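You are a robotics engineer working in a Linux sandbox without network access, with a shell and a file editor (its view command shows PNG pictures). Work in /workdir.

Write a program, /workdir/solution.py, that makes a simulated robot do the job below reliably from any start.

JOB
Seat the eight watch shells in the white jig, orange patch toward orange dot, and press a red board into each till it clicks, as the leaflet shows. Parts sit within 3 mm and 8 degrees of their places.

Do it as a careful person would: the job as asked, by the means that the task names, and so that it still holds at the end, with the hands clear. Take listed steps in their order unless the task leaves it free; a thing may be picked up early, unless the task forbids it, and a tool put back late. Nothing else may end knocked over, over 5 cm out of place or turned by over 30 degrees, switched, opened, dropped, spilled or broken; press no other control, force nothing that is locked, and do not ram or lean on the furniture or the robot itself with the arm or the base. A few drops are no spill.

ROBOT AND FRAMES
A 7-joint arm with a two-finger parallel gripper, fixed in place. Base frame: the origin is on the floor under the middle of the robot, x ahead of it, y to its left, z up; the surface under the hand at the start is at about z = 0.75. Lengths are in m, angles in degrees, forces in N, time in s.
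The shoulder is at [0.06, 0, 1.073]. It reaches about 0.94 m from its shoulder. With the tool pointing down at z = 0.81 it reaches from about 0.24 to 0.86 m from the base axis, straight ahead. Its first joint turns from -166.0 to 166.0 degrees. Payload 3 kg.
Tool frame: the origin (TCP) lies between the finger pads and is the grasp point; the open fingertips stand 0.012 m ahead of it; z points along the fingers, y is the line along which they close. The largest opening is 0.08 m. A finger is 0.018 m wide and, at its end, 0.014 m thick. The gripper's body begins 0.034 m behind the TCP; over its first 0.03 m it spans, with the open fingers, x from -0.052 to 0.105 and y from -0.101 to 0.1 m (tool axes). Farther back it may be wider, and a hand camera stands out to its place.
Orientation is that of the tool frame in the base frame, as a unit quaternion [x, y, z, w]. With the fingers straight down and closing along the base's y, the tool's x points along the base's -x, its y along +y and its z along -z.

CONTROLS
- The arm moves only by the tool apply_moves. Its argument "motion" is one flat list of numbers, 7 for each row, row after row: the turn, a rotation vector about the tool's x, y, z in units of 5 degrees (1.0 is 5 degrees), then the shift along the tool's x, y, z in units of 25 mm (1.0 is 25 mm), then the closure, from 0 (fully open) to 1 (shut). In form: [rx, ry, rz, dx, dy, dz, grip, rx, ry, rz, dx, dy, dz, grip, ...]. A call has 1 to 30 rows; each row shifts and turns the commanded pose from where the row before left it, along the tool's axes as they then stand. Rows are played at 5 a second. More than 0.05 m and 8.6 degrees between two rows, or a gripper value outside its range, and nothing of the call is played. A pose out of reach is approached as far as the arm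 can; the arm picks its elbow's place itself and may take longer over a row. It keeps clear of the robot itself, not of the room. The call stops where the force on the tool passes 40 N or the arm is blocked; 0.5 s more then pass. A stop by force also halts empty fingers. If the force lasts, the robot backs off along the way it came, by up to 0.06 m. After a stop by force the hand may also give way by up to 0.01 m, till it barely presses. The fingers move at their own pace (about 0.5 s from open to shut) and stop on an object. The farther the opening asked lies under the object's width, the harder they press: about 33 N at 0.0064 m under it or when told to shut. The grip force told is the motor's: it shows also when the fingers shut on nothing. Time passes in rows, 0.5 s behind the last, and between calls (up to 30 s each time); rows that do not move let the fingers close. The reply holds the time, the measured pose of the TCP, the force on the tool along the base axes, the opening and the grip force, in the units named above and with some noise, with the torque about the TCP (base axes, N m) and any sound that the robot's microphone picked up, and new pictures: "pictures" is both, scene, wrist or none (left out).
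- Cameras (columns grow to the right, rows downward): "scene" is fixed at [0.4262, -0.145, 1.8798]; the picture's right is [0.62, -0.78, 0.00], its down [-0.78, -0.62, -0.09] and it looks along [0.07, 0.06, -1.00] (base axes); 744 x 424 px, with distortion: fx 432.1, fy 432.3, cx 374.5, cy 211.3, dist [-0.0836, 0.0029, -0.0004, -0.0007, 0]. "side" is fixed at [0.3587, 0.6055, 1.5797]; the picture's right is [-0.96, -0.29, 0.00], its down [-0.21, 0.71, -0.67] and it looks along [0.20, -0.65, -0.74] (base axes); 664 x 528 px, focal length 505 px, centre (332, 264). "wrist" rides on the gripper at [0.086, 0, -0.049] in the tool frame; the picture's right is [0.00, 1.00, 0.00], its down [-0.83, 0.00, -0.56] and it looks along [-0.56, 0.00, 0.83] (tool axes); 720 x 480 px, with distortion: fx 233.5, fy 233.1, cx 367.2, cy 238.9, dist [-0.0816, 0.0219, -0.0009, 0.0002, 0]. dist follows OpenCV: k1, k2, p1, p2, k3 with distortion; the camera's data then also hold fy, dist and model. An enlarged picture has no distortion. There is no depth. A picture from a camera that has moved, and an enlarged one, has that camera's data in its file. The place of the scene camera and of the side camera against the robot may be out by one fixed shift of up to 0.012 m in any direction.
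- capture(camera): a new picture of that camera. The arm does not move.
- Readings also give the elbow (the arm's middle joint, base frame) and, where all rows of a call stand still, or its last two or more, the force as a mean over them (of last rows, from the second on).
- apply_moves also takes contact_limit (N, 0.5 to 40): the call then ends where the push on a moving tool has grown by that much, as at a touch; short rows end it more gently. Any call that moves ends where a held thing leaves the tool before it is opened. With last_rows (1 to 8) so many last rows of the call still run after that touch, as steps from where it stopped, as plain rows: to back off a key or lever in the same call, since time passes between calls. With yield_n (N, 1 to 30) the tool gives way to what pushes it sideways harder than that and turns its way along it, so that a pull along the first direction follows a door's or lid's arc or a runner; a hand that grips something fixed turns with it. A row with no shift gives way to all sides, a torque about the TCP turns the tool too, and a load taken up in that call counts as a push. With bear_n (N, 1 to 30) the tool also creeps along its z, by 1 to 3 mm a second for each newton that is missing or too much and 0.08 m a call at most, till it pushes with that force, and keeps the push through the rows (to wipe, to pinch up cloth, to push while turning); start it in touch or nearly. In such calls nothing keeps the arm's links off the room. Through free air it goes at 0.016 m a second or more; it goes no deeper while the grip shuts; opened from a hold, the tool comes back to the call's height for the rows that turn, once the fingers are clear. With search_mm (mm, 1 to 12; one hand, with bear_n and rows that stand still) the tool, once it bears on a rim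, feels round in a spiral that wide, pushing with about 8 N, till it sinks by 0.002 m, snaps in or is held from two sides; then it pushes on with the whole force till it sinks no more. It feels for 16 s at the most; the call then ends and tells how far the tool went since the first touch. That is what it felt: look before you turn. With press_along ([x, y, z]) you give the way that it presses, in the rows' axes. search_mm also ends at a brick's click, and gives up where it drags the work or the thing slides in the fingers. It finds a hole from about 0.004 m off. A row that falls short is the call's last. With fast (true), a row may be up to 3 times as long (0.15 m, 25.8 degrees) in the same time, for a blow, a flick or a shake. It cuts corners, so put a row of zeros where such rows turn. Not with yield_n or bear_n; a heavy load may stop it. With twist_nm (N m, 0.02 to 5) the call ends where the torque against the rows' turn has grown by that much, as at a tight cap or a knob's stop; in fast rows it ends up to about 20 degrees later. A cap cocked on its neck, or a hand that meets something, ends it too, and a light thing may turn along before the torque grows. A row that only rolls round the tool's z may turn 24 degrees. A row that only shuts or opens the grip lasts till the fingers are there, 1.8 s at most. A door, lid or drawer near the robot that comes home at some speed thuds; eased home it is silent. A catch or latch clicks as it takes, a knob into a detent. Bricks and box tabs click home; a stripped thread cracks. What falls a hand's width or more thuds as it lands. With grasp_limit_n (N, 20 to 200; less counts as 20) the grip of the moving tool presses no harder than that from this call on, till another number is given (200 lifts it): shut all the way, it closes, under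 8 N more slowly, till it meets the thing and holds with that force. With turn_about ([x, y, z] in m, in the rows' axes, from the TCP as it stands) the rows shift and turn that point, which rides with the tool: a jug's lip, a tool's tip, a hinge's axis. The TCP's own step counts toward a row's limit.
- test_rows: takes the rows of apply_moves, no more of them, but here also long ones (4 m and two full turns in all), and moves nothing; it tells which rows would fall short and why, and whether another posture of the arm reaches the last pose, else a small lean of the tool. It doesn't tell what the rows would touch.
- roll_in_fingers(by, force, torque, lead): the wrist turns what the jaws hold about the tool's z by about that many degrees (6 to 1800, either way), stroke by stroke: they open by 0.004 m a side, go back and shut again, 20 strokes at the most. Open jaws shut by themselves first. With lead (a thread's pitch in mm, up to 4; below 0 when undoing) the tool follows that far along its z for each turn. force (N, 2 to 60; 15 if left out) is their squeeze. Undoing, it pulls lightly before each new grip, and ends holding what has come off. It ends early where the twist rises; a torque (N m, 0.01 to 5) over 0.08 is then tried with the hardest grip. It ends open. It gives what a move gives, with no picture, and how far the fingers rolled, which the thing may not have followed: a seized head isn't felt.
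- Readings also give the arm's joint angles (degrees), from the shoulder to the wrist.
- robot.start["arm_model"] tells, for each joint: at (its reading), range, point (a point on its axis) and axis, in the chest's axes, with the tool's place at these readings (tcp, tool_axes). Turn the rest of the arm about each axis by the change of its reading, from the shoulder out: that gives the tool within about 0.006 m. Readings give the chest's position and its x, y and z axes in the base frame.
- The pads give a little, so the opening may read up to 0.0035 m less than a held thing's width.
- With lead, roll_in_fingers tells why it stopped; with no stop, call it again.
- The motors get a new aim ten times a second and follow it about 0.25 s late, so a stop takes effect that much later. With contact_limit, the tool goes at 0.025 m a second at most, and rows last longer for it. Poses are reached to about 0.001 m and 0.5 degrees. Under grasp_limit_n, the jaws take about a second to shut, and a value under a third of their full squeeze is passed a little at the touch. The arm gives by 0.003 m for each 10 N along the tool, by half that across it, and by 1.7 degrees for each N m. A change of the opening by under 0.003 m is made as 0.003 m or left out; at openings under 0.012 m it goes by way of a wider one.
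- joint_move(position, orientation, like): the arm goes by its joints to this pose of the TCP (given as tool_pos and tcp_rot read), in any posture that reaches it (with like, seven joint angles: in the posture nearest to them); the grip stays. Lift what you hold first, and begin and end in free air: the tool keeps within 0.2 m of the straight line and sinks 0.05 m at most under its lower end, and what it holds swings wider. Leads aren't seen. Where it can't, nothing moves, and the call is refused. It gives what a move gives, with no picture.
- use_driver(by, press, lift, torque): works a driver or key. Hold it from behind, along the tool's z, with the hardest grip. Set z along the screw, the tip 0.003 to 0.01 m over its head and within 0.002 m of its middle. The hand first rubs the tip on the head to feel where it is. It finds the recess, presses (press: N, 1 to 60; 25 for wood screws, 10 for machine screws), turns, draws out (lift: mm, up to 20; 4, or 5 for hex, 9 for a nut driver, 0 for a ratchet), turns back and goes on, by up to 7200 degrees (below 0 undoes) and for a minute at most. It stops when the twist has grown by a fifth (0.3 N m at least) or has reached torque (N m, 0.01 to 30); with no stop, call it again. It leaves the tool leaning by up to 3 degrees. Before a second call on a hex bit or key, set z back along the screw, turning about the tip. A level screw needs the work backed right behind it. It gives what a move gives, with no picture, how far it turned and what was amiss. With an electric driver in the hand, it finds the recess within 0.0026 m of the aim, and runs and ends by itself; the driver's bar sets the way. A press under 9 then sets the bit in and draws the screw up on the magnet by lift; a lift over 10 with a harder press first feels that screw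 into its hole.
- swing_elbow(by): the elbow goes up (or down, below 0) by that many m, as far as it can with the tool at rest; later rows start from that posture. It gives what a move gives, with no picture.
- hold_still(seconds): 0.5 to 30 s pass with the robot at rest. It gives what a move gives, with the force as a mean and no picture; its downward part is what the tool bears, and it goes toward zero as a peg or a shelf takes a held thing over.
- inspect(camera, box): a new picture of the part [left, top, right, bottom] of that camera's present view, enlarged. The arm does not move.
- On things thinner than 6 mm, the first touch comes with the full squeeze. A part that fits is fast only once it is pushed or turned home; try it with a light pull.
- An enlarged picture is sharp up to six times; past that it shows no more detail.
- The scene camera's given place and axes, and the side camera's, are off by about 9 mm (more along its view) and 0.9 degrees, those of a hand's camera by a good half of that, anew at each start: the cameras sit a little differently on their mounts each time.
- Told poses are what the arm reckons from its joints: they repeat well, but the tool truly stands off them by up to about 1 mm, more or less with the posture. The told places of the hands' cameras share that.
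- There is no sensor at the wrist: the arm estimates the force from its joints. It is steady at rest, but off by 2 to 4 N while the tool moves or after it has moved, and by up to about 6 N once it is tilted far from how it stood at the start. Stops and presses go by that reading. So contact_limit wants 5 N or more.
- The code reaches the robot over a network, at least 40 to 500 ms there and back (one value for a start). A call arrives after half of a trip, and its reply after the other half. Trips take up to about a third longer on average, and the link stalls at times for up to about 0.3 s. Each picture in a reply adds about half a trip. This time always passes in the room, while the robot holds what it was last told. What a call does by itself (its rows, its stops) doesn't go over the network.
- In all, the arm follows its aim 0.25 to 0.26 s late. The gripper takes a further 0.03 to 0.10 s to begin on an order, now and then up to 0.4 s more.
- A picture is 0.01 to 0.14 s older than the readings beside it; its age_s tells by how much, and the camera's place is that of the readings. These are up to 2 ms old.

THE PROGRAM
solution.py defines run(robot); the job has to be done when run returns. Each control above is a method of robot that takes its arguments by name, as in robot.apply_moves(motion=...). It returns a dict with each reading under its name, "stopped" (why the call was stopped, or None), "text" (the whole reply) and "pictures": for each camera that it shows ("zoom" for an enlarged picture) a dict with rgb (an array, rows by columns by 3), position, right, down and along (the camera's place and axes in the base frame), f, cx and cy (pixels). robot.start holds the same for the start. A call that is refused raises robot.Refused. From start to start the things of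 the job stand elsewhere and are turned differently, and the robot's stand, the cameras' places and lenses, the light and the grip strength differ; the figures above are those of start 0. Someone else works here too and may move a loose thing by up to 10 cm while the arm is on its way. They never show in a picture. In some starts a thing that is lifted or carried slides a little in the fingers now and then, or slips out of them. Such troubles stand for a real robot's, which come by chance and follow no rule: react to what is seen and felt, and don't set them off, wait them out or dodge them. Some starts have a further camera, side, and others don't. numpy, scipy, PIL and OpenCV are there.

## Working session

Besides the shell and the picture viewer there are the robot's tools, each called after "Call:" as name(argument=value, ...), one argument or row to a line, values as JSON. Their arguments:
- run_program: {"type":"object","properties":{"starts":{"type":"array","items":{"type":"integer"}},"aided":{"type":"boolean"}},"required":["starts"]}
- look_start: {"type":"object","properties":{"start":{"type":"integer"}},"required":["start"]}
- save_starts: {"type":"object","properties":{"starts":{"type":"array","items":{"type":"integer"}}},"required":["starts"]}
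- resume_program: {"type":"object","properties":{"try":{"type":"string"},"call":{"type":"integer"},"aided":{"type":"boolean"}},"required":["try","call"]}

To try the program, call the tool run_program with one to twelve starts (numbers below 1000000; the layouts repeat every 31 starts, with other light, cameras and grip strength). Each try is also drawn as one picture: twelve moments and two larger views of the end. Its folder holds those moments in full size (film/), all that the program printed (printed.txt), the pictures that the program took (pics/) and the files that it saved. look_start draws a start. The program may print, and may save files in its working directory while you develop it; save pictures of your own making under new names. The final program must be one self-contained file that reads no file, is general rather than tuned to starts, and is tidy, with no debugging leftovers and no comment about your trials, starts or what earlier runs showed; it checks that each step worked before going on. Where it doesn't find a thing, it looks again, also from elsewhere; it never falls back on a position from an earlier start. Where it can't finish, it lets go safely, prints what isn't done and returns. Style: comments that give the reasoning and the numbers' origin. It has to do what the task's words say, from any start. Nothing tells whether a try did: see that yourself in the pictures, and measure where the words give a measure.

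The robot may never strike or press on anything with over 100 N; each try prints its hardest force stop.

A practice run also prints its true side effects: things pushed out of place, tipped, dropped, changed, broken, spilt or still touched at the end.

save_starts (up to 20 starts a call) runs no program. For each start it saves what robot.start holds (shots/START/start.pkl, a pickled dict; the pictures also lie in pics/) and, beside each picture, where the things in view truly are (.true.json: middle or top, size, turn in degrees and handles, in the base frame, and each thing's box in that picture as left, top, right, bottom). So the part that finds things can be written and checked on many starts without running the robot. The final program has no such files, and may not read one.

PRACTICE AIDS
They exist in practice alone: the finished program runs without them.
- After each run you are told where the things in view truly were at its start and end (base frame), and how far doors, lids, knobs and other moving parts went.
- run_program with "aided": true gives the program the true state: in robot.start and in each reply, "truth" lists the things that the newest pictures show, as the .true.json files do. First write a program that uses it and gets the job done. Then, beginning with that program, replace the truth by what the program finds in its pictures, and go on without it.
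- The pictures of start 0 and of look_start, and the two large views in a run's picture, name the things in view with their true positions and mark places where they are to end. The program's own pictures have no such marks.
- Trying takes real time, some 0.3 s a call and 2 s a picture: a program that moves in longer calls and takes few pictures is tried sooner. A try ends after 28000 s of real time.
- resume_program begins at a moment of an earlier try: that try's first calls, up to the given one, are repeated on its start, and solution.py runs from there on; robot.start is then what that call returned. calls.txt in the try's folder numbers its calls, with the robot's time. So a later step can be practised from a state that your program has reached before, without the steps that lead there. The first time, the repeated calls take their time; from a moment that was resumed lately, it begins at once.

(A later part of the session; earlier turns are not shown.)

```bash
cd /workdir && sed -n 330,580p src/d_job.py
```

```text
                arm.open(0, force=200)
                for force, turn, length in ways[futile % len(ways)]:
                    arm.ease(self.jig[:3, :3] @ force, self.jig[:3, :3] @ turn, length)
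            if arm.feel(shift(z=0.012) @ arm.tool, force=14) < 3 * MM and arm.holding:
                return self.rise(0.021)
            before, part = part.body, self.leave()
            futile += norm(part.body - before, axis=1).max() < 2 * MM
            if futile > 3:
                break
        self.stuck.append(part.place)
        raise Trouble(f"the {part.kind.name} at {part.place.round(2)} is stuck")

    def release(self):
        """Let go and draw back; gives the pose that the part should have."""
        frame = self.arm.tool @ self.load.pose
        self.arm.open(self.arm.opening + LET_GO)
        self.load = None
        self.arm.move(self.arm.tool @ shift(z=-0.015), step=4 * MM)
        self.arm.move(self.arm.aim @ shift(z=0.015 - HOVER))
        return frame

    def leave(self):
        """Let go of the part and see how it lies; gives its entry."""
        kind = self.load.kind
        part = self.note(kind, self.look_for(kind, self.release()))
        if part is None:
            raise Trouble(f"the {kind.name} isn't where it was let go")
        return part

    def set_aside(self, nest=0):
        """Put the part in the hand on a free spot of the table, where it is easy to take with
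        the grip that suits that nest best."""
        kind, terrain, heights = self.load.kind, self.terrain, self.heights()
        grips = self.grips[kind]
        grip = grips[np.argmin([grip.cost for grip in grips] + self.grip_costs_at(kind, nest))]
        free = cv2.distanceTransform(np.uint8(heights < terrain.table + MM), cv2.DIST_L2, 5) * MM
        # The table reaches 350 mm in front of the jig and 550 to its sides.
        spots = carry(self.jig, lattice(range(-420, 421, 20), range(-280, 101, 20), [-PLATE / MM]))
        spots = spots[terrain.under(spots, free) > 0.052]
        frames = (pose(self.jig[:3, :3], spots)[:, None] @ spin("z", np.arange(0, 360, 45))).reshape(-1, 4, 4)
        rest = resting_pose(self.load)
        tools, next_tools = frames @ rest @ inv(self.load.pose), frames @ grip.tool
        costs = strain(tools) + 3 * strain(next_tools) + 0.02 * angle(frames[:, :3, 0], self.jig[:3, 0])
        costs += 40 * sum(norm(frames[:, :3, 3] - end[:3, 3], axis=1) for end in (self.jig, self.arm.tool))
        points, next_points = self.hand(), hand_points(grip.opening)
        index, _ = cheapest(costs, lambda i: 5 * terrain.crowding(
            np.vstack([carry(tools[i], points), carry(next_tools[i], next_points)]) + 4 * MM * UP, heights))
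        if index is None:
            raise Trouble(f"there is no spot to put the {kind.name} down")
        self.travel(shift(z=0.03) @ tools[index])
        self.check_load()
        goal = frames[index] @ rest @ inv(self.load.pose)
        self.arm.move(shift(z=0.012) @ goal)
        self.arm.feel(goal, MM)
        return self.leave()

    # ------------------------------------------------------------ assembling

    def seat_costs(self, kind, nest, holds, slack):
        """The strain of putting a part into a nest, for each way to hold it. It is infinite unless
        the hand is about upright and clear of everything, its fingers in the gaps of the nest,
        and its camera high enough to see in; `slack` widens these angles."""
        (axis, width, _), heights = kind.grips[0], self.heights()
        tools = self.jig @ NESTS[nest] @ shift(z=kind.seat_z) @ inv(holds)
        fitting = ((abs(angle(tools[:, :3, 1], self.jig[:3, :3] @ axis) - 90) > 78 - slack)
                   & (tilt(tools) > 150 - slack) & (angle(tools[:, :3, 0], UP) < 98 + slack))
        fitting[fitting] = [np.isfinite(self.terrain.crowding(points, heights))
                            for points in carry(tools[fitting], hand_points(width + LET_GO))]
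        return np.where(fitting, strain(tools), np.inf)

    def grip_costs_at(self, kind, nest, detour=250):
        """The same for each grip, with room for the degree or two that a part turns in the jaws.
        A grip that can't put it in costs the detour of taking it anew."""
        holds, which = distinct_holds(self.grips[kind])
        return np.minimum(self.seat_costs(kind, nest, holds, -1.5)[which], detour)

    def fits_as_held(self, nest, slack=0):
        return np.isfinite(self.seat_costs(self.load.kind, nest, self.load.pose[None], slack)[0])

    def find_seat(self, kind, nest):
        """Where the part has to go, measured in the posture that will put it there: the arm's
        errors of up to 1 mm change with its posture, and the fits have no more play than that."""
        seat = self.jig @ NESTS[nest]
        # Up and back, so that the part in the hand doesn't hide its seat.
        tool = seat @ inv(self.load.pose)
        self.travel(pose(place=0.055 * UP - 0.022 * unit(tool[:3, 0] * (1, 1, 0))) @ tool)
        if kind is SHELL:
            view = self.arm.picture()
            points = carry(seat, lattice(range(-16, 13, 2), range(-14, 15, 2), [0]))
            floor = sample(view.rgb, view.project(points)[None])
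            if np.mean(colours(floor)["pale"] & (floor[..., 1] > 0.5 * floor[..., 1].max())) < 0.9:
                raise Trouble("something lies in the nest")
            dots = [(n, pixel) for n, pixel in measure_dots(view, self.jig)
                    if norm(DOTS[n] - DOTS[nest]) < 0.11]
            # The pull toward no shift is a dot's error, 0.15 mm, over the arm's, 0.6 mm.
            fit = least_squares(lambda x: np.r_[dot_misses(view, shift(*x * MM) @ self.jig, dots), x / 4],
                                np.zeros(3))
            return shift(*fit.x * MM) @ seat
        shell = self.seated(SHELL, nest)
        frame = self.look_again(SHELL, shell.pose, 0.008)
        if frame is None or not self.sits(SHELL, frame, nest):
            shell.nest = None
            raise Trouble("the shell isn't free in its nest")
        return levelled(frame) @ shift(z=CATCHES)

    def put_in(self, nest):
        """Lower the part in the hand into its nest and let go of it there."""
        arm, kind = self.arm, self.load.kind
        arm.clicked = False  # A light catch may already click as the board is set down.
        for _ in range(5):
            seat = self.find_seat(kind, nest)
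            arm.move(shift(z=0.013) @ seat @ inv(self.load.pose))
            if not (self.check_load() and self.fits_as_held(nest, slack=6)):
                break
            # Rims and guides stand 4 mm over the seat. Each row scatters anew, so the part is
            # lined up just above them and goes down in one; on a rim that makes 13 N at most.
            goal = seat @ inv(self.load.pose)
            arm.settle(shift(z=5.7 * MM) @ goal)
            arm.follow([shift(z=0.2 * MM) @ goal] * 2, pressing=True)
            self.check_load()
            local = inv(seat) @ arm.tool @ self.load.pose
            if arm.clicked or (local[2, 3] < 1.3 * MM and tilt(local) < 3):
                part = self.note(kind, self.look_again(kind, self.release(), 0.008))
                if part is None or part.nest != nest:
                    raise Trouble(f"the {kind.name} didn't stay in its seat")
                return
            arm.move(shift(z=0.008) @ arm.tool, step=2 * MM)
        raise Trouble(f"the {kind.name} doesn't go in as it is held")

    def press(self, board):
        """Press a board with the shut fingers until it clicks."""
        arm = self.arm
        # The shut fingertips are 26 x 18 mm and only fit lengthwise into the shell.
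        on_top = shift(z=BOARD_TOP + TIP) @ spin("z", 90) @ DOWN
        self.travel(shift(z=0.045) @ levelled(board.pose) @ on_top)
        arm.open(0)
        nest, frame = board.nest, self.look_again(BOARD, board.pose, 0.008)
        if frame is None or not self.sits(BOARD, frame, nest):
            board.nest = None
            raise Trouble("the board doesn't lie in its shell")
        touch = levelled(frame) @ on_top
        arm.bear(touch, 33)  # Push fits take up to 25 N; the arm stops itself at 40.
        board.clicked, arm.clicked = arm.clicked, False
        arm.move(shift(z=0.03) @ touch, step=6 * MM)
        if not board.clicked:
            raise Trouble("the board didn't click")

    def loose(self, kind=None):
        return [part for part in self.parts if part.nest is None and kind in (None, part.kind)
                and not self.stuck_near(part.place, 0.008)]

    def stuck_near(self, point, within):
        return any(norm(place - point) < within for place in self.stuck)

    def in_the_way(self):
        """Loose parts on the plate, or where the last batteries and the fingers stand out over it."""
        return [part for part in self.loose() if np.any(np.all(
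            abs(carry(inv(self.jig), part.body)[:, :2] - (0.008, 0)) < (0.142, 0.076), axis=1))]

    def is_done(self, kind, nest):
        part = self.seated(kind, nest)
        return part is not None and (kind is SHELL or part.clicked)

    def is_due(self, kind, nest):
        return (not self.is_done(kind, nest) and (kind is SHELL or self.seated(SHELL, nest))
                and not self.stuck_near((self.jig @ NESTS[nest])[:3, 3], 0.05))

    def fill(self, kind, nest):
        """Get a part of this kind into that nest; a board is also pressed home."""
        if not self.surveyed:
            self.survey()
        for _ in range(len(self.in_the_way())):
            self.pick(self.in_the_way())
            self.check_load()
            self.set_aside()
        if not self.seated(kind, nest):
            choice = self.loose(kind)
            if not choice:
                raise Trouble(f"no loose {kind.name} is to be seen")
            # One detour counts as much as a grip with 2 mm of room; a further one, far more.
            for detour in (45, 250, 250):
                self.pick(choice, self.grip_costs_at(kind, nest, detour))
                if self.check_load() and self.fits_as_held(nest):
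                    break
                choice = [self.set_aside(nest)]
            else:
                raise Trouble(f"the {kind.name} can't be held as it has to go in")
            self.put_in(nest)
        if kind is BOARD:
            self.press(self.seated(BOARD, nest))

    def check_nests(self):
        """Look at each finished module once more."""
        for board in [part for part in self.parts if part.clicked]:
            frame = self.look_at(BOARD, board.place)
            if frame is None or not self.sits(BOARD, frame, board.nest):
                self.parts.remove(board)
                raise Trouble("a board has left its seat")

    def free_hand(self):
        """After a mishap: put down what is held, and draw the hand back."""
        arm = self.arm
        try:
            twist = arm.reading["joint angles"][6] + 45
            if abs(twist) > 160:  # At its end, the last joint bars any other move.
                arm.move(arm.tool @ spin("z", -twist / 4))
            self.rise(0.03)
            arm.raise_elbow()
            if abs(arm.reading["joint angles"][4]) > 110 or arm.reading["joint angles"][5] < 3:
                arm.unwind(self.home)  # The wrist has flipped over.
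            if self.load and arm.holding:
                self.check_load()
                self.set_aside()
        except (Trouble, self.robot.Refused) as trouble:
            print(f"While freeing the hand: {trouble}.")
            if self.load and arm.holding:  # Down where it is, until it touches.
                arm.feel(shift(z=self.terrain.table - arm.tool[2, 3]) @ arm.tool, force=6)
                arm.open(arm.opening + 8 * MM)
                arm.follow(line(arm.aim, arm.aim @ shift(z=-HOVER), 5 * MM))
        self.load = None

    def work(self):
        """Go through the leaflet's steps; gives those that are left."""
        steps = [(SHELL, 0), (BOARD, 0), *product((SHELL, BOARD), range(1, len(NESTS)))]
        failures, calibrated = Counter(), False
        while sum(failures.values()) < 30:
            step = None
            try:
                if not calibrated:
                    self.find_jig()
                    calibrated = True
                step = next((step for step in steps if self.is_due(*step) and failures[step] < 6), None)
                if step is None:
                    self.check_nests()
                    self.travel(self.home)
                    break
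                self.fill(*step)
            except (Trouble, self.robot.Refused) as trouble:
                print(f"Trouble: {trouble}.")
                failures[step] += 1
                self.surveyed = False
                self.free_hand()
        return [step for step in steps if not self.is_done(*step)]


def run(robot):
    left = Job(robot).work()
    if left:
        print("Not done:", ", ".join(f"{kind.name} in nest {nest + 1}" for kind, nest in left))
    else:
        print("All eight shells are seated, and each board has clicked home.")
```

```bash
cd /workdir && sed -n 1,260p src/a_vision.py
```

```text
"""Seat eight watch shells in the jig and press a red board into each.

The order is the leaflet's: a shell into the far left nest, its board, seven
more shells, seven more boards. A board's battery ends on the side away from
the orange dot.

The wrist camera and the arm's joints are first calibrated on the jig's dots.
Parts are then found by fitting their edges in enlarged pictures, again before
each grip, and once more in the fingers, so that a moved or slid part costs no
accuracy. A board is only 1 mm thick and can't be pinched off the table; it is
carried, with the lightest grip, by its battery, which stands up on stiff leads.

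Boards that lie on the jig are cleared off first, and eased out where they are
wedged between the nests. A part that can't be taken the way it has to go in
(too far, tilted, hemmed in, fallen over) is put upright on a free spot and taken
anew. After any mishap the table is surveyed again, and the job goes on from
what is seen.

Poses are 4 x 4 matrices, lengths in m and angles in degrees. The sizes of the
things were triangulated in calibrated close-ups.
"""
from collections import Counter
from copy import copy
from dataclasses import dataclass
from itertools import permutations, product

import cv2
import numpy as np
from numpy.linalg import inv, norm
from scipy.optimize import least_squares
from scipy.spatial.transform import Rotation
from scipy.stats import siegelslopes

MM = 0.001
UP = np.array([0.0, 0.0, 1.0])
TABLE_Z = 0.75  # As told; the calibration measures it.


class Trouble(Exception):
    """A step did not work; the job goes on from what is seen next."""


# ---------------------------------------------------------------- geometry

def pose(rotation=np.eye(3), place=(0, 0, 0)):
    rotation, place = np.asarray(rotation, float), np.asarray(place, float)
    out = np.zeros(np.broadcast_shapes(rotation.shape[:-2], place.shape[:-1]) + (4, 4))
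    out[..., :3, :3], out[..., :3, 3], out[..., 3, 3] = rotation, place, 1
    return out


def shift(x=0.0, y=0.0, z=0.0):
    return pose(place=(x, y, z))


def spin(axis, degrees):
    vector = np.multiply.outer(np.radians(degrees), np.eye(3)["xyz".index(axis)])
    return pose(Rotation.from_rotvec(vector).as_matrix())


def nudge(six):
    """The pose of a rotation vector (radians) and a shift."""
    return pose(Rotation.from_rotvec(six[:3]).as_matrix(), six[3:])


def carry(frames, points):
    """Points (n x 3) given in one or many frames, in the frames' parent."""
    return np.asarray(points) @ np.swapaxes(frames[..., :3, :3], -1, -2) + frames[..., None, :3, 3]


def unit(vectors):
    return vectors / np.maximum(norm(vectors, axis=-1, keepdims=True), 1e-12)


def dot(a, b):
    return np.sum(a * b, axis=-1)


def angle(a, b):
    return np.degrees(np.arccos(np.clip(dot(unit(a), unit(b)), -1, 1)))


def heading(vectors):
    return np.degrees(np.arctan2(vectors[..., 1], vectors[..., 0]))


def tilt(frames):
    return angle(frames[..., :3, 2], UP)


def levelled(frame):
    return shift(*frame[:3, 3]) @ spin("z", heading(frame[:3, 0]))


def apart(a, b):
    """The distance and the angle between two poses."""
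    turn = Rotation.from_matrix(a[:3, :3].T @ b[:3, :3])
    return norm(a[:3, 3] - b[:3, 3]), np.degrees(turn.magnitude())


def lattice(xs, ys, zs):
    """All points with these coordinates, which are in mm."""
    return np.array(list(product(xs, ys, zs)), float) * MM


# ---------------------------------------------------------------- pictures

class View:
    """A picture with its camera; `correction` leads from its told pose to its true one."""

    def __init__(self, picture, correction=np.eye(4)):
        self.rgb = np.asarray(picture["rgb"], np.float32)
        axes = np.column_stack([picture[key] for key in ("right", "down", "along")])
        self.told = pose(Rotation.from_matrix(axes).as_matrix(), picture["position"])
        self.pose = self.told @ correction
        self.focal = np.array([picture["f"], picture.get("fy", picture["f"])])
        self.centre = np.array([picture["cx"], picture["cy"]])
        self.dist = np.array(picture.get("dist", np.zeros(5)), float)
        self.size = np.array(self.rgb.shape[1::-1])
        self.fingers = np.zeros(self.rgb.shape[:2], np.float32)  # 1 where they hide the view.

    def project(self, points):
        local = (points - self.pose[:3, 3]) @ self.pose[:3, :3]
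        # Clipping sends what is beside or behind the camera far out of the picture.
        x, y = (np.clip(local[..., i] / np.maximum(local[..., 2], 1e-6), -3, 3) for i in (0, 1))
        k1, k2, p1, p2, k3 = self.dist
        r2 = x * x + y * y
        gain = 1 + r2 * (k1 + r2 * (k2 + r2 * k3))
        bent = [x * gain + 2 * p1 * x * y + p2 * (r2 + 2 * x * x),
                y * gain + 2 * p2 * x * y + p1 * (r2 + 2 * y * y)]
        return np.stack(bent, -1) * self.focal + self.centre

    def on_plane(self, pixels, z):
        """Where the rays of these pixels meet the level plane at z."""
        bent = ((np.asarray(pixels, float) - self.centre) / self.focal).reshape(-1, 1, 2)
        flat = cv2.undistortPointsIter(bent, np.eye(3), self.dist, None, None,
                                       (cv2.TERM_CRITERIA_COUNT, 20, 0)).reshape(-1, 2)
        rays = np.column_stack([flat, np.ones(len(flat))]) @ self.pose[:3, :3].T
        return self.pose[:3, 3] + rays * (z - self.pose[2, 3]) / np.minimum(rays[:, 2:], -1e-3)

    def shows(self, points, border=2):
        pixels = self.project(points)
        return np.all((pixels >= border) & (pixels < self.size - border), axis=-1)

    def scale(self, point):
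        """Pixels for each metre at this point."""
        return self.focal[0] / max((point - self.pose[:3, 3]) @ self.pose[:3, 2], 0.03)


def sample(image, pixels):
    return cv2.remap(image, pixels.astype(np.float32), None, cv2.INTER_LINEAR,
                     borderMode=cv2.BORDER_REPLICATE)


def colours(rgb):
    """Masks of the colours at the work place, as ratios so that shade doesn't matter."""
    r, g, b = np.moveaxis(rgb + 4.0, -1, 0)
    pale = np.maximum(g, b) < 1.25 * r  # White under any cast; the table has 1.4 even in glare.
    blue = ~pale & (b > 1.45 * g)       # The table has about 1.1, tray and mat 1.7 or more.
    return {"pale": pale, "blue": blue, "table": ~pale & ~blue & (g > 1.25 * r),
            "red": (r > 1.35 * g) & (r > g + 14) & (b > 0.85 * g)}


def blobs(mask, least):
    """The pixels (column, row) of each patch of at least so many, the largest first."""
    _, labels, stats, _ = cv2.connectedComponentsWithStats(mask.astype(np.uint8))
    order = 1 + np.argsort(-stats[1:, cv2.CC_STAT_AREA])
    return [np.argwhere(labels == i)[:, ::-1] for i in order if stats[i, cv2.CC_STAT_AREA] >= least]


def peaks(score, spacing, least, most):
    """The highest points (column, row) of an image, at least `spacing` pixels apart."""
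    score, found = score.astype(np.float32), []
    while len(found) < most:
        _, value, _, where = cv2.minMaxLoc(score)
        if value <= least:
            break
        found.append(np.array(where))
        cv2.circle(score, where, int(spacing), float(least) - 1, -1)
    return found


# ---------------------------------------------------------------- the parts

# Weights on red, green and blue that are higher inside an edge than outside it.
RED, NOT_RED, ORANGE = (1, -1, 0), (-1, 1, 0), (1, 0, -1)
BRIGHT, BLACK = (0.6, 0.4, 0), (0.3, -0.7, -0.6)
OUTLINE, BOLD, FINE = range(3)


def polygon_edges(corners, top, foot, tint, role, spacing=1.0):
    """Samples along an anticlockwise polygon (mm): x, y, top, foot, normal, tint, role."""
    corners, rows = np.array(corners, float), []
    for a, b in zip(corners, np.roll(corners, -1, axis=0)):
        count = max(1, int(norm(b - a) / spacing))
        along = unit(b - a)
        rows += [[*(a + (b - a) * (i + 0.5) / count), top, foot, along[1], -along[0], *tint, role]
                 for i in range(count)]
    return rows


def box_edges(x, y, length, width, *rest):
    corners = np.array([(-1, -1), (1, -1), (1, 1), (-1, 1)]) * (length / 2, width / 2)
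    return polygon_edges(corners + (x, y), *rest)


def disc_edges(x, y, radius, z, tint, count):
    turns = np.arange(count) * 2 * np.pi / count
    return [[x + radius * c, y + radius * s, z, z, c, s, *tint, FINE]
            for c, s in zip(np.cos(turns), np.sin(turns))]


class Face:
    """One side of a part as pictures show it, in a frame whose z points out of it.

    edges: what is fitted. mark: a patch of colour that leads the search, as its place, its
    tint, the least of that tint for its brightness, and its radius.
    """

    def __init__(self, edges, mark):
        self.edges, self.mark = np.array(edges), mark

    def hidden(self, points, normals, eye):
        return np.zeros(len(points), bool)

    def seen_edges(self, eye, rough):
        """Points, normals and tints of the edges to fit from `eye` (in the part's frame)."""
        points, role = self.edges[:, :3] * MM, self.edges[:, 9]
        normals = np.column_stack([self.edges[:, 4:6], np.zeros(len(points))])
        facing = dot(eye - points, normals) > 0
        # A raised block meets its ground at its foot on the near side, at its top on the far one.
        points[facing, 2] = self.edges[facing, 3] * MM
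        # Fine marks would be mixed up from afar; the near outline is blurred by the side face.
        use = role != FINE if rough else ~(facing & (role == OUTLINE))
        use &= ~self.hidden(points, normals, eye)
        return points[use], normals[use], self.edges[use, 6:9]


class Kind(Face):
    """A sort of part, and its upper side. Its frame lies in the middle of its underside, with
    the jig's axes when it is seated.

    underside: in that frame turned over about x. handle: points of what the pads take;
    grip_at: its middle, which is to lie grip_depth ahead of the TCP. grips: closing axis, width
    and cost, the one that it is put in with first. play: the gap at each open finger. pitch:
    the hand's, for the best view of it. body: points on its hull. seat_z: its height over the
    nest's floor. sure_fit: a share of edges midway between a fallen one's and the best that
    chance gives among all turns.
    """

    def __init__(self):
        super().__init__(self.edges, self.mark)

    def face_toward(self, point):
        """The side that is seen from a point, and that side's frame."""
        return (self, np.eye(4)) if point[2] > 0 else (self.underside, spin("x", 180))


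class Shell(Kind):
    """38 x 32 x 9.2 mm with an opening of 33.6 x 27.6; the patch lies toward -x."""
```

```bash
cd /workdir && sed -n 260,345p src/a_vision.py; cat dev/wl2.sh; dev/wl2.sh runs/063_start12 runs/063_start43 2>/dev/null | cut -c1-220 | head -130
```

```text
    """38 x 32 x 9.2 mm with an opening of 33.6 x 27.6; the patch lies toward -x."""
    name = "shell"
    edges = np.array(
        box_edges(0, 0, 26.75, 20.75, 3.2, 3.2, BRIGHT, BOLD, 1.2)      # Grey floor.
        + box_edges(-8.58, 0, 7.8, 12.05, 3.43, 3.43, ORANGE, BOLD)     # Patch.
        + [row for x, y in product((-16.23, 16.23), (-13.23, 13.23))    # Brass screws.
           for row in disc_edges(x, y, 0.74, 9.15, BRIGHT, 10)])
    mark = np.array([-8.0, 0, 3.5]) * MM, ORANGE, 0.12, 3 * MM
    underside = Face(  # Glare changes all but its outline, whose corners are rounded by 6.5 mm.
        polygon_edges([(np.copysign(12.5, c) + 6.5 * c, np.copysign(9.5, s) + 6.5 * s)
                       for turn in np.radians(np.arange(7.5, 360, 15))
                       for c, s in [(np.cos(turn), np.sin(turn))]], -1.2, -6.3, BLACK, BOLD),
        (np.array([0, 0, -3]) * MM, BLACK, -0.85, 9 * MM))
    handle = np.vstack([lattice(range(-15, 16, 2), (-16, 16), range(2, 10)),
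                        lattice((-19, 19), range(-11, 12, 2), range(2, 10))])
    grip_at, grip_depth = np.array([0, 0, 7.0]) * MM, 7.2 * MM  # The tips stay 2.2 mm up.
    grips = [((0, 1, 0), 32 * MM, 0), ((1, 0, 0), 38 * MM, 30)]
    body = lattice(np.linspace(-18, 18, 13), np.linspace(-15, 15, 11), (0, 9.3))
    play, pitch, seat_z, sure_fit = 3 * MM, 0, 0.0, 0.78

    def hidden(self, points, normals, eye):
        """What lies behind the near wall."""
        at_rim = points + (eye - points) * (9.2 * MM - points[:, 2:]) / (eye[2] - points[:, 2:])
        return (points[:, 2] < 9 * MM) & np.any(abs(at_rim[:, :2]) > (16.2 * MM, 13.2 * MM), axis=1)


class Board(Kind):
    """31.5 x 25.5 x 1 mm; the battery stands beyond +x and leans out, the motor lies beyond -y."""
    name = "board"
    pieces = np.array([(-1.7, 1.73, 5.15, 5.15, 1.97),      # x, y, length, width, top: black chip,
                       (-12.46, -0.87, 2.73, 11.35, 2.67),  # long socket,
                       (-1.91, -4.05, 15.6, 3.8, 2.55),     # gold row,
                       (-1.8, -9.6, 6.95, 2.75, 2.6),       # short socket,
                       (7.64, -6.7, 3.05, 2.68, 1.6),       # small chip,
                       (5.2, -23.0, 8.0, 8.0, 5.2)])        # motor.
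    edges = np.array(
        polygon_edges([(-15.83, -12.83), (15.83, -12.83), (15.83, 12.83), (-11.0, 12.83),
                       (-15.83, 8.0)], 0.95, 0.5, RED, OUTLINE, 1.2)
        + [row for piece in pieces[:-1] for row in box_edges(*piece, 1, NOT_RED, BOLD, 1.1)]
        + box_edges(11.16, 5.16, 3.6, 4.5, 2.68, 2.68, NOT_RED, FINE)   # Silver can.
        + disc_edges(-13.2, -10.23, 1.46, 1.1, NOT_RED, 12)             # Gold rings and a pad.
        + disc_edges(12.23, 10.2, 1.46, 1.1, NOT_RED, 12)
        + disc_edges(-7.44, -11.13, 0.82, 1.1, NOT_RED, 6)
        + [row for x, y in ((-6.87, 10.55), (4.24, 10.55), (8.68, 10.55), (-2.42, 8.38), (-9.1, -9.2))
           for row in box_edges(x, y, 0.96, 1.7, 1.1, 1.1, NOT_RED, FINE)]  # Small white marks.
        + [row for x, y in ((-2.03, 10.9), (-8.7, 4.33), (-8.7, -0.1), (2.45, 2.12), (11.33, -8.8))
           for row in box_edges(x, y, 1.7, 0.96, 1.1, 1.1, NOT_RED, FINE)])
    mark = np.array([1.0, 1.5, 1.0]) * MM, RED, 0.12, 9 * MM
    underside = Face(
        polygon_edges([(-15.83, -8.0), (-11.0, -12.83), (15.83, -12.83), (15.83, 12.83),
                       (-15.83, 12.83)], 0, -0.5, RED, OUTLINE, 1.2)
        + [row for piece in ((-0.72, 2.52, 11.4, 5.15), (-10.57, 4.08, 4.55, 7.2),  # Label, can
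                             (5.6, -5.2, 7.6, 7.25), (9.45, 7.65, 6.4, 2.95))       # and chips.
           for row in box_edges(*piece, 0, 0, NOT_RED, BOLD, 1.1)]
        + [row for x, y, radius in ((-9.18, -4.14, 2.1), (-2.46, -4.14, 2.1), (-13.2, 10.2, 1.46))
           for row in disc_edges(x, y, radius, 0, NOT_RED, 12)],                    # Gold pads.
        (np.zeros(3), RED, 0.12, 9 * MM))
    motor = np.array([5.0, -22.0, 3.0]) * MM
    battery = shift(26.3 * MM, 0, 11.5 * MM) @ spin("z", 6) @ spin("y", 14)  # 3.6 x 16 x 19 mm.
    handle = carry(battery, lattice((-1.8, 1.8), range(-8, 9, 2), np.arange(-9, 9.5, 1.0)))
    grip_at, grip_depth = carry(battery, [(0, 0, 5 * MM)])[0], 3 * MM  # The tips clear a shell's rim.
    # Held by its edges the battery swivels at a touch, so that grip only serves to fetch it.
    grips = [(battery[:3, 0], 3.6 * MM, 0), (battery[:3, 1], 16 * MM, 100)]
    body = np.vstack([lattice(np.linspace(-15, 15, 11), np.linspace(-12, 12, 9), (0, 2.8)),
                      lattice((2, 5, 8), range(-27, -11, 3), (5.5,)),   # Motor and its leads.
                      lattice((15, 18, 21), (-2, 2), (7,)),             # Battery leads.
                      carry(battery, lattice((-1.8, 1.8), np.linspace(-8, 8, 6), (-9, -3, 3, 9.5)))])
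    play, pitch, sure_fit = 4.5 * MM, 12, 0.65
    seat_z = 4.7 * MM  # It lies at 5.1 mm and clicks down to 4.3.

    def hidden(self, points, normals, eye):
        """Edges with no red to be seen beside them, for a piece or the battery in the way."""
        beside = points + np.where(self.edges[:, 9:] == OUTLINE, -0.4, 0.4) * MM * normals
        heights = np.array([1, 1.5, 1.9, 2.5, 3.8, 5])[:, None, None] * MM
        rays = (beside + (eye - beside) * (heights - beside[:, 2:]) / (eye[2] - beside[:, 2:])) / MM
        covered = np.any(abs(rays[0, :, :2]) > (15.8, 12.8), axis=1)
        for x, y, length, width, top in self.pieces:
            covered |= np.all(abs(rays - (x, y, 0)) < (length / 2, width / 2, top), axis=2).any(axis=0)
        points, eye = carry(inv(self.battery), points), carry(inv(self.battery), [eye])[0]
        crossing = points + (eye - points) * points[:, :1] / (points[:, :1] - max(eye[0], 1e-6))
        return covered | ((eye[0] > 0) & (abs(crossing[:, 1]) < 9.5 * MM) & (crossing[:, 2] < 13 * MM))


SHELL, BOARD = Shell(), Board()
BOARD_TOP = 2.8 * MM  # Its highest pieces, which take the press.
CATCHES = 5.1 * MM    # How high it lies in its shell before the click.
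#!/bin/sh
for d in "$@"; do echo "== $d"; grep '@@' $d/log.txt | sed 's/  */ /g; s/\[ /[/g; s/ \]/]/g; s/\. / /g; s/\.\]/]/g; s/, /,/g; s/^@@ //' | cut -c1-190; done
== runs/063_start12
grip 29.1
65 #35 start [69 -14.7 -0.4] yaw -79.1 n [3.3 1] motor [48.6 -23.7 4] under 1.3 2.4 F [1 4 -0] M [0.01 -0.15 0.24] w 2.7 h [-2 10] 
72 #40 (0,-32,0)(0,0,-5.0) [68.8 -16 -0.4] yaw -83.4 n [3.1 -0.3] motor [47.7 -23.6 3.7] under 1.7 1.1 F [3 -22 2] M [-0.14 -0.04 0.01] w 2.7 h [-2 10] 
79 #45 (0,-32,0)(0,0,-5.0) [68.9 -17.5 -0.5] yaw -88.1 n [3.1 -0.5] motor [47.3 -23.3 3.7] under 1.7 0.0 F [3 -30 1] M [-0.04 0.07 0.31] w 2.7 h [-2 10] 
86 #50 (0,-32,0)(0,0,-5.0) [68.9 -19.1 -0.5] yaw -92.8 n [2.9 -0.8] motor [46.9 -23.1 3.6] under 2.4 -0.2 F [3 -30 -0] M [0.07 0 0.21] w 2.7 h [-2 10] 
93 #55 (0,-32,0)(0,0,1.1) [69.1 -20.1 -0.8] yaw -93.0 n [2.9 -0.8] motor [47 -24 3.3] under 2.3 -0.0 F [0 -31 -0] M [-0.01 -0.12 0.44] w 2.9 h [-2 10] 
100 #60 (0,-32,0)(0,0,1.5) [69.1 -21.7 -0.6] yaw -93.1 n [2.8 -0.5] motor [47 -25.5 3.5] under 2.3 0.1 F [0 -30 -0] M [0 -0.13 0.45] w 2.9 h [-2 10] 
107 #65 (0,-32,0)(0,0,1.7) [68.8 -23.1 -0.6] yaw -93.3 n [3 -0.3] motor [46.7 -26.8 3.6] under 2.6 -0.1 F [-1 -31 -1] M [-0.07 -0.21 0.53] w 2.9 h [-2 10] 
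114 #70 (0,-32,0)(0,0,2.0) [69 -24.4 -0.9] yaw -93.2 n [2.7 -0.4] motor [46.9 -28.2 3.2] under 2.4 0.2 F [-1 -30 0] M [-0.02 -0.2 0.52] w 2.9 h [-2 10] 
121 #75 (0,-32,0)(0,0,1.8) [69.1 -25.7 -1.2] yaw -93.1 n [2.6 -0.2] motor [47.1 -29.5 2.8] under 2.2 0.3 F [1 -31 0] M [-0.06 -0.21 0.52] w 2.9 h [-2 11] 
128 #80 (0,-32,0)(0,0,1.7) [69.1 -27.7 -0.7] yaw -92.7 n [2.8 0] motor [47.1 -31.7 3.4] under 2.1 0.3 F [1 -31 0] M [-0.04 -0.24 0.47] w 2.9 h [-2 10] 
135 #85 (0,-32,0)(0,0,1.0) [68.9 -29.6 -0.5] yaw -92.8 n [2.8 0.2] motor [46.8 -33.5 3.6] under 2.4 0.0 F [1 -31 0] M [-0.06 -0.32 0.47] w 2.9 h [-2 10] 
142 #90 (0,-32,0)(0,0,1.2) [69 -31.2 -0.6] yaw -92.7 n [2.6 0.3] motor [47 -35.2 3.4] under 2.3 0.2 F [-2 -30 -0] M [-0.04 -0.35 0.45] w 2.9 h [-2 10] 
150 #95 (0,-32,0)(0,0,1.1) [68.9 -33.4 -0.6] yaw -92.8 n [2.7 0.6] motor [46.9 -37.3 3.5] under 2.4 0.0 F [1 -32 -0] M [-0.15 -0.19 0.47] w 2.7 h [-2 10] 
157 #100 (0,-32,0)(0,0,1.1) [68.9 -35.3 -0.5] yaw -92.7 n [2.8 0.4] motor [46.8 -39.2 3.6] under 2.4 0.0 F [0 -32 -0] M [-0.15 -0.18 0.47] w 2.7 h [-2 10] 
164 #105 (0,-32,0)(0,0,1.0) [69.1 -37 -0.8] yaw -92.9 n [2.8 0.4] motor [47.1 -40.9 3.3] under 2.2 0.3 F [-0 -28 -0] M [-0.13 -0.19 0.45] w 2.7 h [-2 10] 
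171 #110 (0,-32,0)(0,0,-3) [68.8 -39 -0.8] yaw -94.7 n [2.8 0.3] motor [46.7 -42.2 3.3] under 2.8 0.3 F [2 -30 1] M [-0.15 -0.14 0.09] w 2.7 h [-2 10] 
178 #115 (0,-32,0)(0,0,-3) [69 -40.2 -0.8] yaw -97.4 n [3 -1] motor [46.7 -42.4 3.3] under 3.1 0.9 F [1 -31 1] M [-0.14 0.08 0.2] w 2.7 h [-2 11] 
185 #120 (0,-32,0)(0,0,-3) [69 -42 -0.5] yaw -99.9 n [3.3 -0.6] motor [46.7 -43.2 3.8] under 3.3 1.3 F [-0 -29 0] M [-0.22 -0.11 0.08] w 2.7 h [-2 10] 
192 #125 (0,-32,0)(0,0,-3) [69.1 -43.5 -0.4] yaw -102.3 n [3.2 -0.7] motor [46.8 -43.7 3.9] under 3.3 1.7 F [-0 -34 1] M [-0.17 -0.25 0.1] w 2.7 h [-2 10] 
200 #130 (0,-32,0)(0,0,-3) [68.8 -45.1 -0.5] yaw -104.7 n [3.3 -1.1] motor [46.5 -44.5 3.8] under 3.6 1.7 F [-1 -31 0] M [-0.16 -0.14 0.16] w 2.7 h [-2 10] 
207 #135 (0,-32,0)(0,0,-3) [69.1 -46.3 -0.7] yaw -106.8 n [3.2 -1.3] motor [46.8 -44.8 3.6] under 3.5 2.2 F [1 -31 1] M [-0.19 -0.16 0.08] w 2.7 h [-2 10] 
214 #140 (0,-32,0)(0,0,-3) [69 -47.2 -0.7] yaw -109.0 n [2.8 -1.6] motor [46.7 -44.9 3.5] under 3.5 2.3 F [0 -31 -0] M [-0.18 -0.14 0.23] w 2.7 h [-2 11] 
221 #145 (0,-32,0)(0,0,-3) [68.7 -48.3 -0.4] yaw -110.6 n [3.1 -1.5] motor [46.5 -45.4 3.9] under 3.5 2.2 F [0 -31 0] M [-0.2 -0.1 0] w 2.7 h [-2 11] 
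228 #150 (0,-32,0)(0,0,-3) [68.9 -49.3 -0.3] yaw -111.7 n [3.1 -1.6] motor [46.8 -45.9 4] under 3.2 2.5 F [-1 -33 -0] M [-0.22 -0.01 -0.06] w 2.7 h [-2 10] 
236 #155 (0,-32,0)(0,0,-3) [68.8 -50.8 -0.5] yaw -112.6 n [3.2 -1.5] motor [46.8 -47 3.8] under 2.9 2.5 F [1 -32 1] M [-0.09 -0.02 -0.05] w 2.7 h [-2 10] 
243 #160 (-20,-25,0)(0,0,-6) [68.2 -52.3 -0.2] yaw -116.9 n [3 -1.3] motor [46.6 -46.9 4.1] under 3.4 2.3 F [-16 -26 1] M [-0.16 0.01 -0.09] w 2.7 h [-2 10] 
250 #165 (-20,-25,0)(0,0,-6) [68.2 -53.7 -0.3] yaw -121.7 n [2.9 -1.7] motor [47.1 -46.5 4] under 3.2 2.6 F [-17 -24 -1] M [-0.4 0.17 0.1] w 2.7 h [-2 11] 
257 #170 (-20,-25,0)(0,0,-6) [67.6 -54.9 -0.7] yaw -127.3 n [2.5 -2.3] motor [47.2 -45.7 3.6] under 3.2 2.0 F [-19 -27 1] M [-0.17 0.19 0.11] w 2.7 h [-2 11] 
264 #175 (-20,-25,0)(0,0,-6) [67.1 -56 -0.4] yaw -132.3 n [2.6 -2.5] motor [47.6 -45 3.9] under 3.3 1.6 F [-16 -24 -2] M [-0.12 0.08 0.03] w 2.7 h [-2 11] 
271 #180 (-20,-25,0)(0,0,-6) [66.7 -56.8 -0.3] yaw -137.1 n [2.2 -2.8] motor [48.2 -44.2 4] under 3.6 1.6 F [-18 -26 0] M [-0.26 0.12 -0.07] w 2.7 h [-2 11] 
278 #185 (-20,-25,0)(0,0,-6) [66.2 -57.7 -0.6] yaw -141.4 n [2 -2.8] motor [48.7 -43.8 3.7] under 3.7 1.0 F [-18 -24 0] M [-0.4 0.13 -0.16] w 2.7 h [-2 11] 
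284 #190 (-20,-25,0)(0,0,-6) [65.6 -58.5 -0.6] yaw -146.2 n [1.4 -3.3] motor [49.3 -43.3 3.7] under 3.8 -0.1 F [-18 -27 1] M [-0.16 0.08 -0.06] w 2.7 h [-2 11] 
291 #195 (-20,-25,0)(0,0,-6) [64.8 -59.2 -0.7] yaw -151.6 n [0.9 -3.6] motor [50 -42.4 3.6] under 3.9 -1.2 F [-19 -27 -1] M [-0.33 0.19 -0.01] w 2.7 h [-2 11] 
298 #200 (-20,-25,0)(0,0,-6) [64.2 -60.1 -0.3] yaw -157.6 n [-0.6 -3.7] motor [51.1 -41.9 3.7] under 3.9 -2.5 F [-18 -27 -2] M [-0.08 0.02 -0.09] w 2.7 h [-1 11] 
305 #205 (-20,-25,0)(0,0,-6) [63.4 -61.1 -0.5] yaw -162.6 n [-1 -3.8] motor [52 -41.8 3.6] under 3.9 -3.3 F [-18 -25 -1] M [-0.3 0.11 0.02] w 2.6 h [-1 12] 
312 #210 (-20,-25,0)(0,0,-6) [62.7 -61.9 -0.4] yaw -167.7 n [-1.3 -3.9] motor [53 -41.8 3.8] under 3.9 -4.1 F [-19 -25 0] M [-0.26 0.28 0] w 2.4 h [-0 13] 
319 #215 (-20,-25,0)(0,0,-6) [62 -62.3 -0.4] yaw -172.1 n [-1.9 -4.1] motor [53.8 -41.5 3.8] under 4.2 -4.8 F [-19 -24 0] M [-0.29 0.09 0.09] w 2.3 h [5 17] 
Trouble the board slipped out of the fingers
== runs/063_start43
grip 27.4
64 #32 start [69 -14.9 -0.5] yaw -79.2 n [3.2 1.2] motor [48.5 -23.9 3.8] under 1.5 2.3 F [-0 8 -4] M [-0 0.27 0.03] w 2.9 h [-4 8] 
72 #37 (0,-32,0)(0,0,-5.0) [68.7 -15.5 -0.5] yaw -83.9 n [2.7 0] motor [47.6 -22.9 3.5] under 1.7 0.9 F [3 -16 4] M [-0.17 0.39 0.02] w 2.9 h [-4 9] 
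79 #42 (0,-32,0)(0,0,-5.0) [68.8 -17.2 -0.2] yaw -89.5 n [2.7 0.1] motor [47 -22.4 3.8] under 1.7 -0.4 F [2 -31 2] M [-0.19 0.22 0.03] w 2.9 h [-4 9] 
86 #47 (0,-32,0)(0,0,-3.8) [68.7 -19.1 -0.5] yaw -94.2 n [2.8 -0.4] motor [46.6 -22.5 3.6] under 2.9 -0.4 F [3 -29 2] M [-0.32 0.19 0.13] w 2.9 h [-4 9] 
94 #52 (0,-32,0)(0,0,3.3) [68.8 -20.2 -0.6] yaw -94.7 n [2.8 0.1] motor [46.7 -23.3 3.5] under 3.0 -0.1 F [0 -31 1] M [-0.21 0.15 0.36] w 3.2 h [-4 9] 
101 #57 (0,-32,0)(0,0,4.1) [68.8 -21.5 -0.5] yaw -94.8 n [2.7 0.4] motor [46.6 -24.6 3.5] under 3.0 -0.1 F [0 -29 -0] M [-0.21 0.11 0.34] w 3.2 h [-4 9] 
109 #62 (0,-32,0)(0,0,4.2) [68.6 -23 -0.1] yaw -94.5 n [2.6 0.1] motor [46.5 -26.3 3.9] under 3.1 -0.1 F [-0 -30 0] M [-0.23 0.09 0.32] w 3.2 h [-4 9] 
116 #67 (0,-32,0)(0,0,3.7) [68.7 -24.6 -0.1] yaw -94.2 n [2.9 0.8] motor [46.5 -27.9 4] under 3.0 -0.0 F [0 -32 -1] M [-0.26 0.03 0.25] w 3.2 h [-4 9] 
124 #72 (0,-32,0)(0,0,3.4) [68.8 -26 -0.6] yaw -93.9 n [2.8 0.4] motor [46.7 -29.5 3.5] under 2.7 0.2 F [-0 -30 -1] M [-0.36 0.09 0.37] w 3.2 h [-5 9] 
131 #77 (0,-32,0)(0,0,2.8) [68.7 -28.3 -0.2] yaw -94.0 n [2.9 0.5] motor [46.6 -31.7 3.9] under 2.9 0.1 F [1 -31 1] M [-0.37 0.06 0.36] w 3.2 h [-4 9] 
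139 #82 (0,-32,0)(0,0,3.0) [68.9 -29.6 -0.7] yaw -93.7 n [3 0.4] motor [46.8 -33.2 3.5] under 2.6 0.2 F [-1 -31 2] M [-0.34 0.08 0.35] w 2.9 h [-5 9] 
146 #87 (0,-32,0)(0,0,2.6) [68.6 -31.9 -0.2] yaw -93.5 n [3.1 0.9] motor [46.5 -35.4 4] under 2.9 -0.1 F [-1 -30 2] M [-0.37 0.04 0.32] w 2.9 h [-4 9] 
154 #92 (0,-32,0)(0,0,2.3) [68.6 -34 -0.2] yaw -93.7 n [2.7 1.2] motor [46.5 -37.5 4] under 2.9 -0.1 F [-0 -29 2] M [-0.35 0.09 0.3] w 2.9 h [-4 9] 
161 #97 (0,-32,0)(0,0,2.5) [68.8 -35.7 -0.4] yaw -93.8 n [2.9 1.1] motor [46.7 -39.1 3.8] under 2.7 0.1 F [1 -31 0] M [-0.42 -0.11 0.36] w 2.9 h [-4 9] 
169 #102 (0,-32,0)(0,0,2.7) [69 -37.8 -0.5] yaw -93.6 n [3.1 0.5] motor [46.9 -41.4 3.7] under 2.5 0.3 F [-0 -29 -0] M [-0.42 -0.05 0.4] w 2.9 h [-5 9] 
176 #107 (0,-32,0)(0,0,2.4) [69 -39.6 -0.8] yaw -93.9 n [2.7 1] motor [46.9 -43 3.3] under 2.4 0.4 F [0 -31 -3] M [-0.25 0.12 0.33] w 2.9 h [-5 9] 
184 #112 (0,-32,0)(0,0,2.9) [68.7 -42 0] yaw -93.6 n [3.1 1.4] motor [46.6 -45.5 4.3] under 2.5 -0.0 F [0 -29 1] M [-0.24 0.03 0.3] w 2.9 h [-4 9] 
191 #117 (0,-32,0)(0,0,2.4) [68.9 -43.6 -0.1] yaw -94.0 n [2.8 1.5] motor [46.8 -46.9 4] under 2.3 0.3 F [-0 -30 1] M [-0.24 0.16 0.39] w 2.9 h [-5 9] 
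198 #122 (0,-32,0)(0,0,3.1) [68.7 -44 -0.3] yaw -95.3 n [2.6 1.4] motor [46.5 -46.8 3.8] under 2.6 0.3 F [1 -31 -1] M [-0.24 0.09 0.49] w 3.2 h [-4 9] 
206 #127 (0,-32,0)(0,0,5.0) [68.9 -44.2 -0.2] yaw -96.2 n [2.5 1.7] motor [46.6 -46.7 3.8] under 2.6 0.6 F [1 -32 -0] M [-0.06 -0.05 0.51] w 3.5 h [-4 9] 
213 #132 (0,-32,0)(0,0,5.0) [68.9 -44.3 0] yaw -96.9 n [2.5 2] motor [46.6 -46.5 4.1] under 2.6 0.7 F [1 -33 -0] M [-0.04 0.02 0.44] w 3.5 h [-4 9] 
221 #137 (0,-32,0)(0,0,5.0) [69.1 -44.5 -0.7] yaw -97.5 n [2.5 1.9] motor [46.8 -46.4 3.4] under 2.6 1.0 F [0 -33 2] M [0.03 0.08 0.37] w 3.5 h [-5 10] 
228 #142 (0,-32,0)(0,0,5.0) [68.9 -46 -0.5] yaw -96.8 n [2.7 1.8] motor [46.6 -48.2 3.7] under 2.5 0.7 F [-1 -30 7] M [-0.05 0.15 0.27] w 2.9 h [-5 10] 
235 #147 (0,-32,0)(0,0,-6) [68.9 -48.2 -0] yaw -100.5 n [3.4 0.1] motor [46.6 -49.1 4.3] under 2.4 1.3 F [2 -30 2] M [-0.33 0.21 -0.18] w 2.9 h [-5 9] 
242 #152 (0,-32,0)(0,0,-6) [68.9 -49.8 -0.3] yaw -105.0 n [3 0] motor [46.6 -48.9 3.9] under 2.6 1.9 F [2 -29 -1] M [-0.22 0.19 -0.09] w 2.6 h [-5 10] 
250 #157 (0,-32,0)(0,0,-6) [68.9 -51 -0.4] yaw -108.5 n [3.4 -1] motor [46.6 -48.9 4] under 2.6 2.1 F [1 -30 -1] M [-0.13 0.16 -0.22] w 2.9 h [-5 10] 
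257 #162 (0,-32,0)(0,0,-6) [68.7 -52.4 -0.4] yaw -112.4 n [3.1 -0.8] motor [46.6 -48.7 3.9] under 2.5 2.3 F [1 -33 -0] M [-0.15 0.28 -0.14] w 2.9 h [-5 10] 
265 #167 (0,-32,0)(0,0,-6) [68.5 -53.5 -0.6] yaw -115.5 n [3.2 -0.9] motor [46.7 -48.6 3.7] under 2.6 2.4 F [2 -31 1] M [-0.2 0.24 -0.24] w 2.9 h [-5 11] 
272 #172 (0,-32,0)(0,0,-6) [68.2 -54.6 -0] yaw -118.6 n [3.4 -0.6] motor [46.7 -48.5 4.3] under 2.6 2.4 F [-1 -32 2] M [-0.2 0.21 -0.24] w 2.9 h [-4 10] 
279 #177 (0,-32,0)(0,0,-6) [68.4 -55.8 -0.5] yaw -121.3 n [3.1 -1.3] motor [47.2 -48.7 3.8] under 2.0 2.4 F [-0 -30 -1] M [0.02 0.14 -0.34] w 2.9 h [-5 10] 
286 #182 (-20,-25,0)(0,0,-6) [68 -56.4 -0.4] yaw -125.6 n [3.1 -1.5] motor [47.4 -47.7 3.9] under 2.4 2.1 F [-12 -24 -1] M [0.08 0.19 -0.23] w 2.9 h [-5 10] 
294 #187 (-20,-25,0)(0,0,-6) [67.5 -56.9 -0.4] yaw -130.9 n [3 -2] motor [47.9 -46.4 4] under 2.7 1.9 F [-18 -24 -1] M [-0.13 0.35 0.05] w 2.6 h [-5 11] 
301 #192 (-20,-25,0)(0,0,-6) [67.3 -57.4 -0.6] yaw -136.2 n [2.7 -2.1] motor [48.7 -45.1 3.8] under 2.8 1.9 F [-19 -26 2] M [-0.02 0.21 -0.08] w 2.6 h [-5 11] 
308 #197 (-20,-25,0)(0,0,-6) [66.2 -58.1 -0.3] yaw -140.7 n [2.7 -2.9] motor [48.6 -44.4 4.2] under 3.1 1.0 F [-17 -25 0] M [-0.19 0.24 -0.12] w 2.9 h [-5 10] 
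315 #202 (-20,-25,0)(0,0,-6) [65.8 -58.6 -0.5] yaw -146.0 n [2 -2.9] motor [49.5 -43.4 3.9] under 3.7 -0.1 F [-18 -26 1] M [-0.14 0.12 -0.14] w 2.6 h [-5 11] 
322 #207 (-20,-25,0)(0,0,-6) [65.2 -58.8 -0.4] yaw -151.2 n [1.2 -3.3] motor [50.2 -42.2 3.9] under 3.9 -0.8 F [-19 -27 0] M [0.02 0.21 -0.2] w 2.6 h [-5 11] 
330 #212 (-20,-25,0)(0,0,-6) [64.5 -59.4 -0] yaw -156.8 n [-0.4 -4.2] motor [51.2 -41.4 4.2] under 4.5 -1.9 F [-18 -26 1] M [0.08 0.29 -0.12] w 2.9 h [-5 12] 
337 #217 (-20,-25,0)(0,0,-6) [63.9 -60.5 -0.2] yaw -162.2 n [-0.6 -4] motor [52.4 -41.3 4] under 4.2 -2.8 F [-19 -26 1] M [0.18 0.18 -0.17] w 2.9 h [-5 12] 
344 #222 (-20,-25,0)(0,0,-6) [62.8 -61.3 -0] yaw -167.3 n [-1.1 -3.9] motor [53 -41.2 4.2] under 4.4 -4.0 F [-21 -27 2] M [0.16 0.05 -0.23] w 2.9 h [-4 13] 
351 #227 (-20,-25,0)(0,0,-6) [62 -61.7 0.3] yaw -171.7 n [-1.3 -4.1] motor [53.8 -40.9 4.6] under 4.6 -4.7 F [-19 -23 1] M [-0.08 0.07 -0.05] w 2.3 h [-1 17] 
Trouble the board slipped out of the fingers
```

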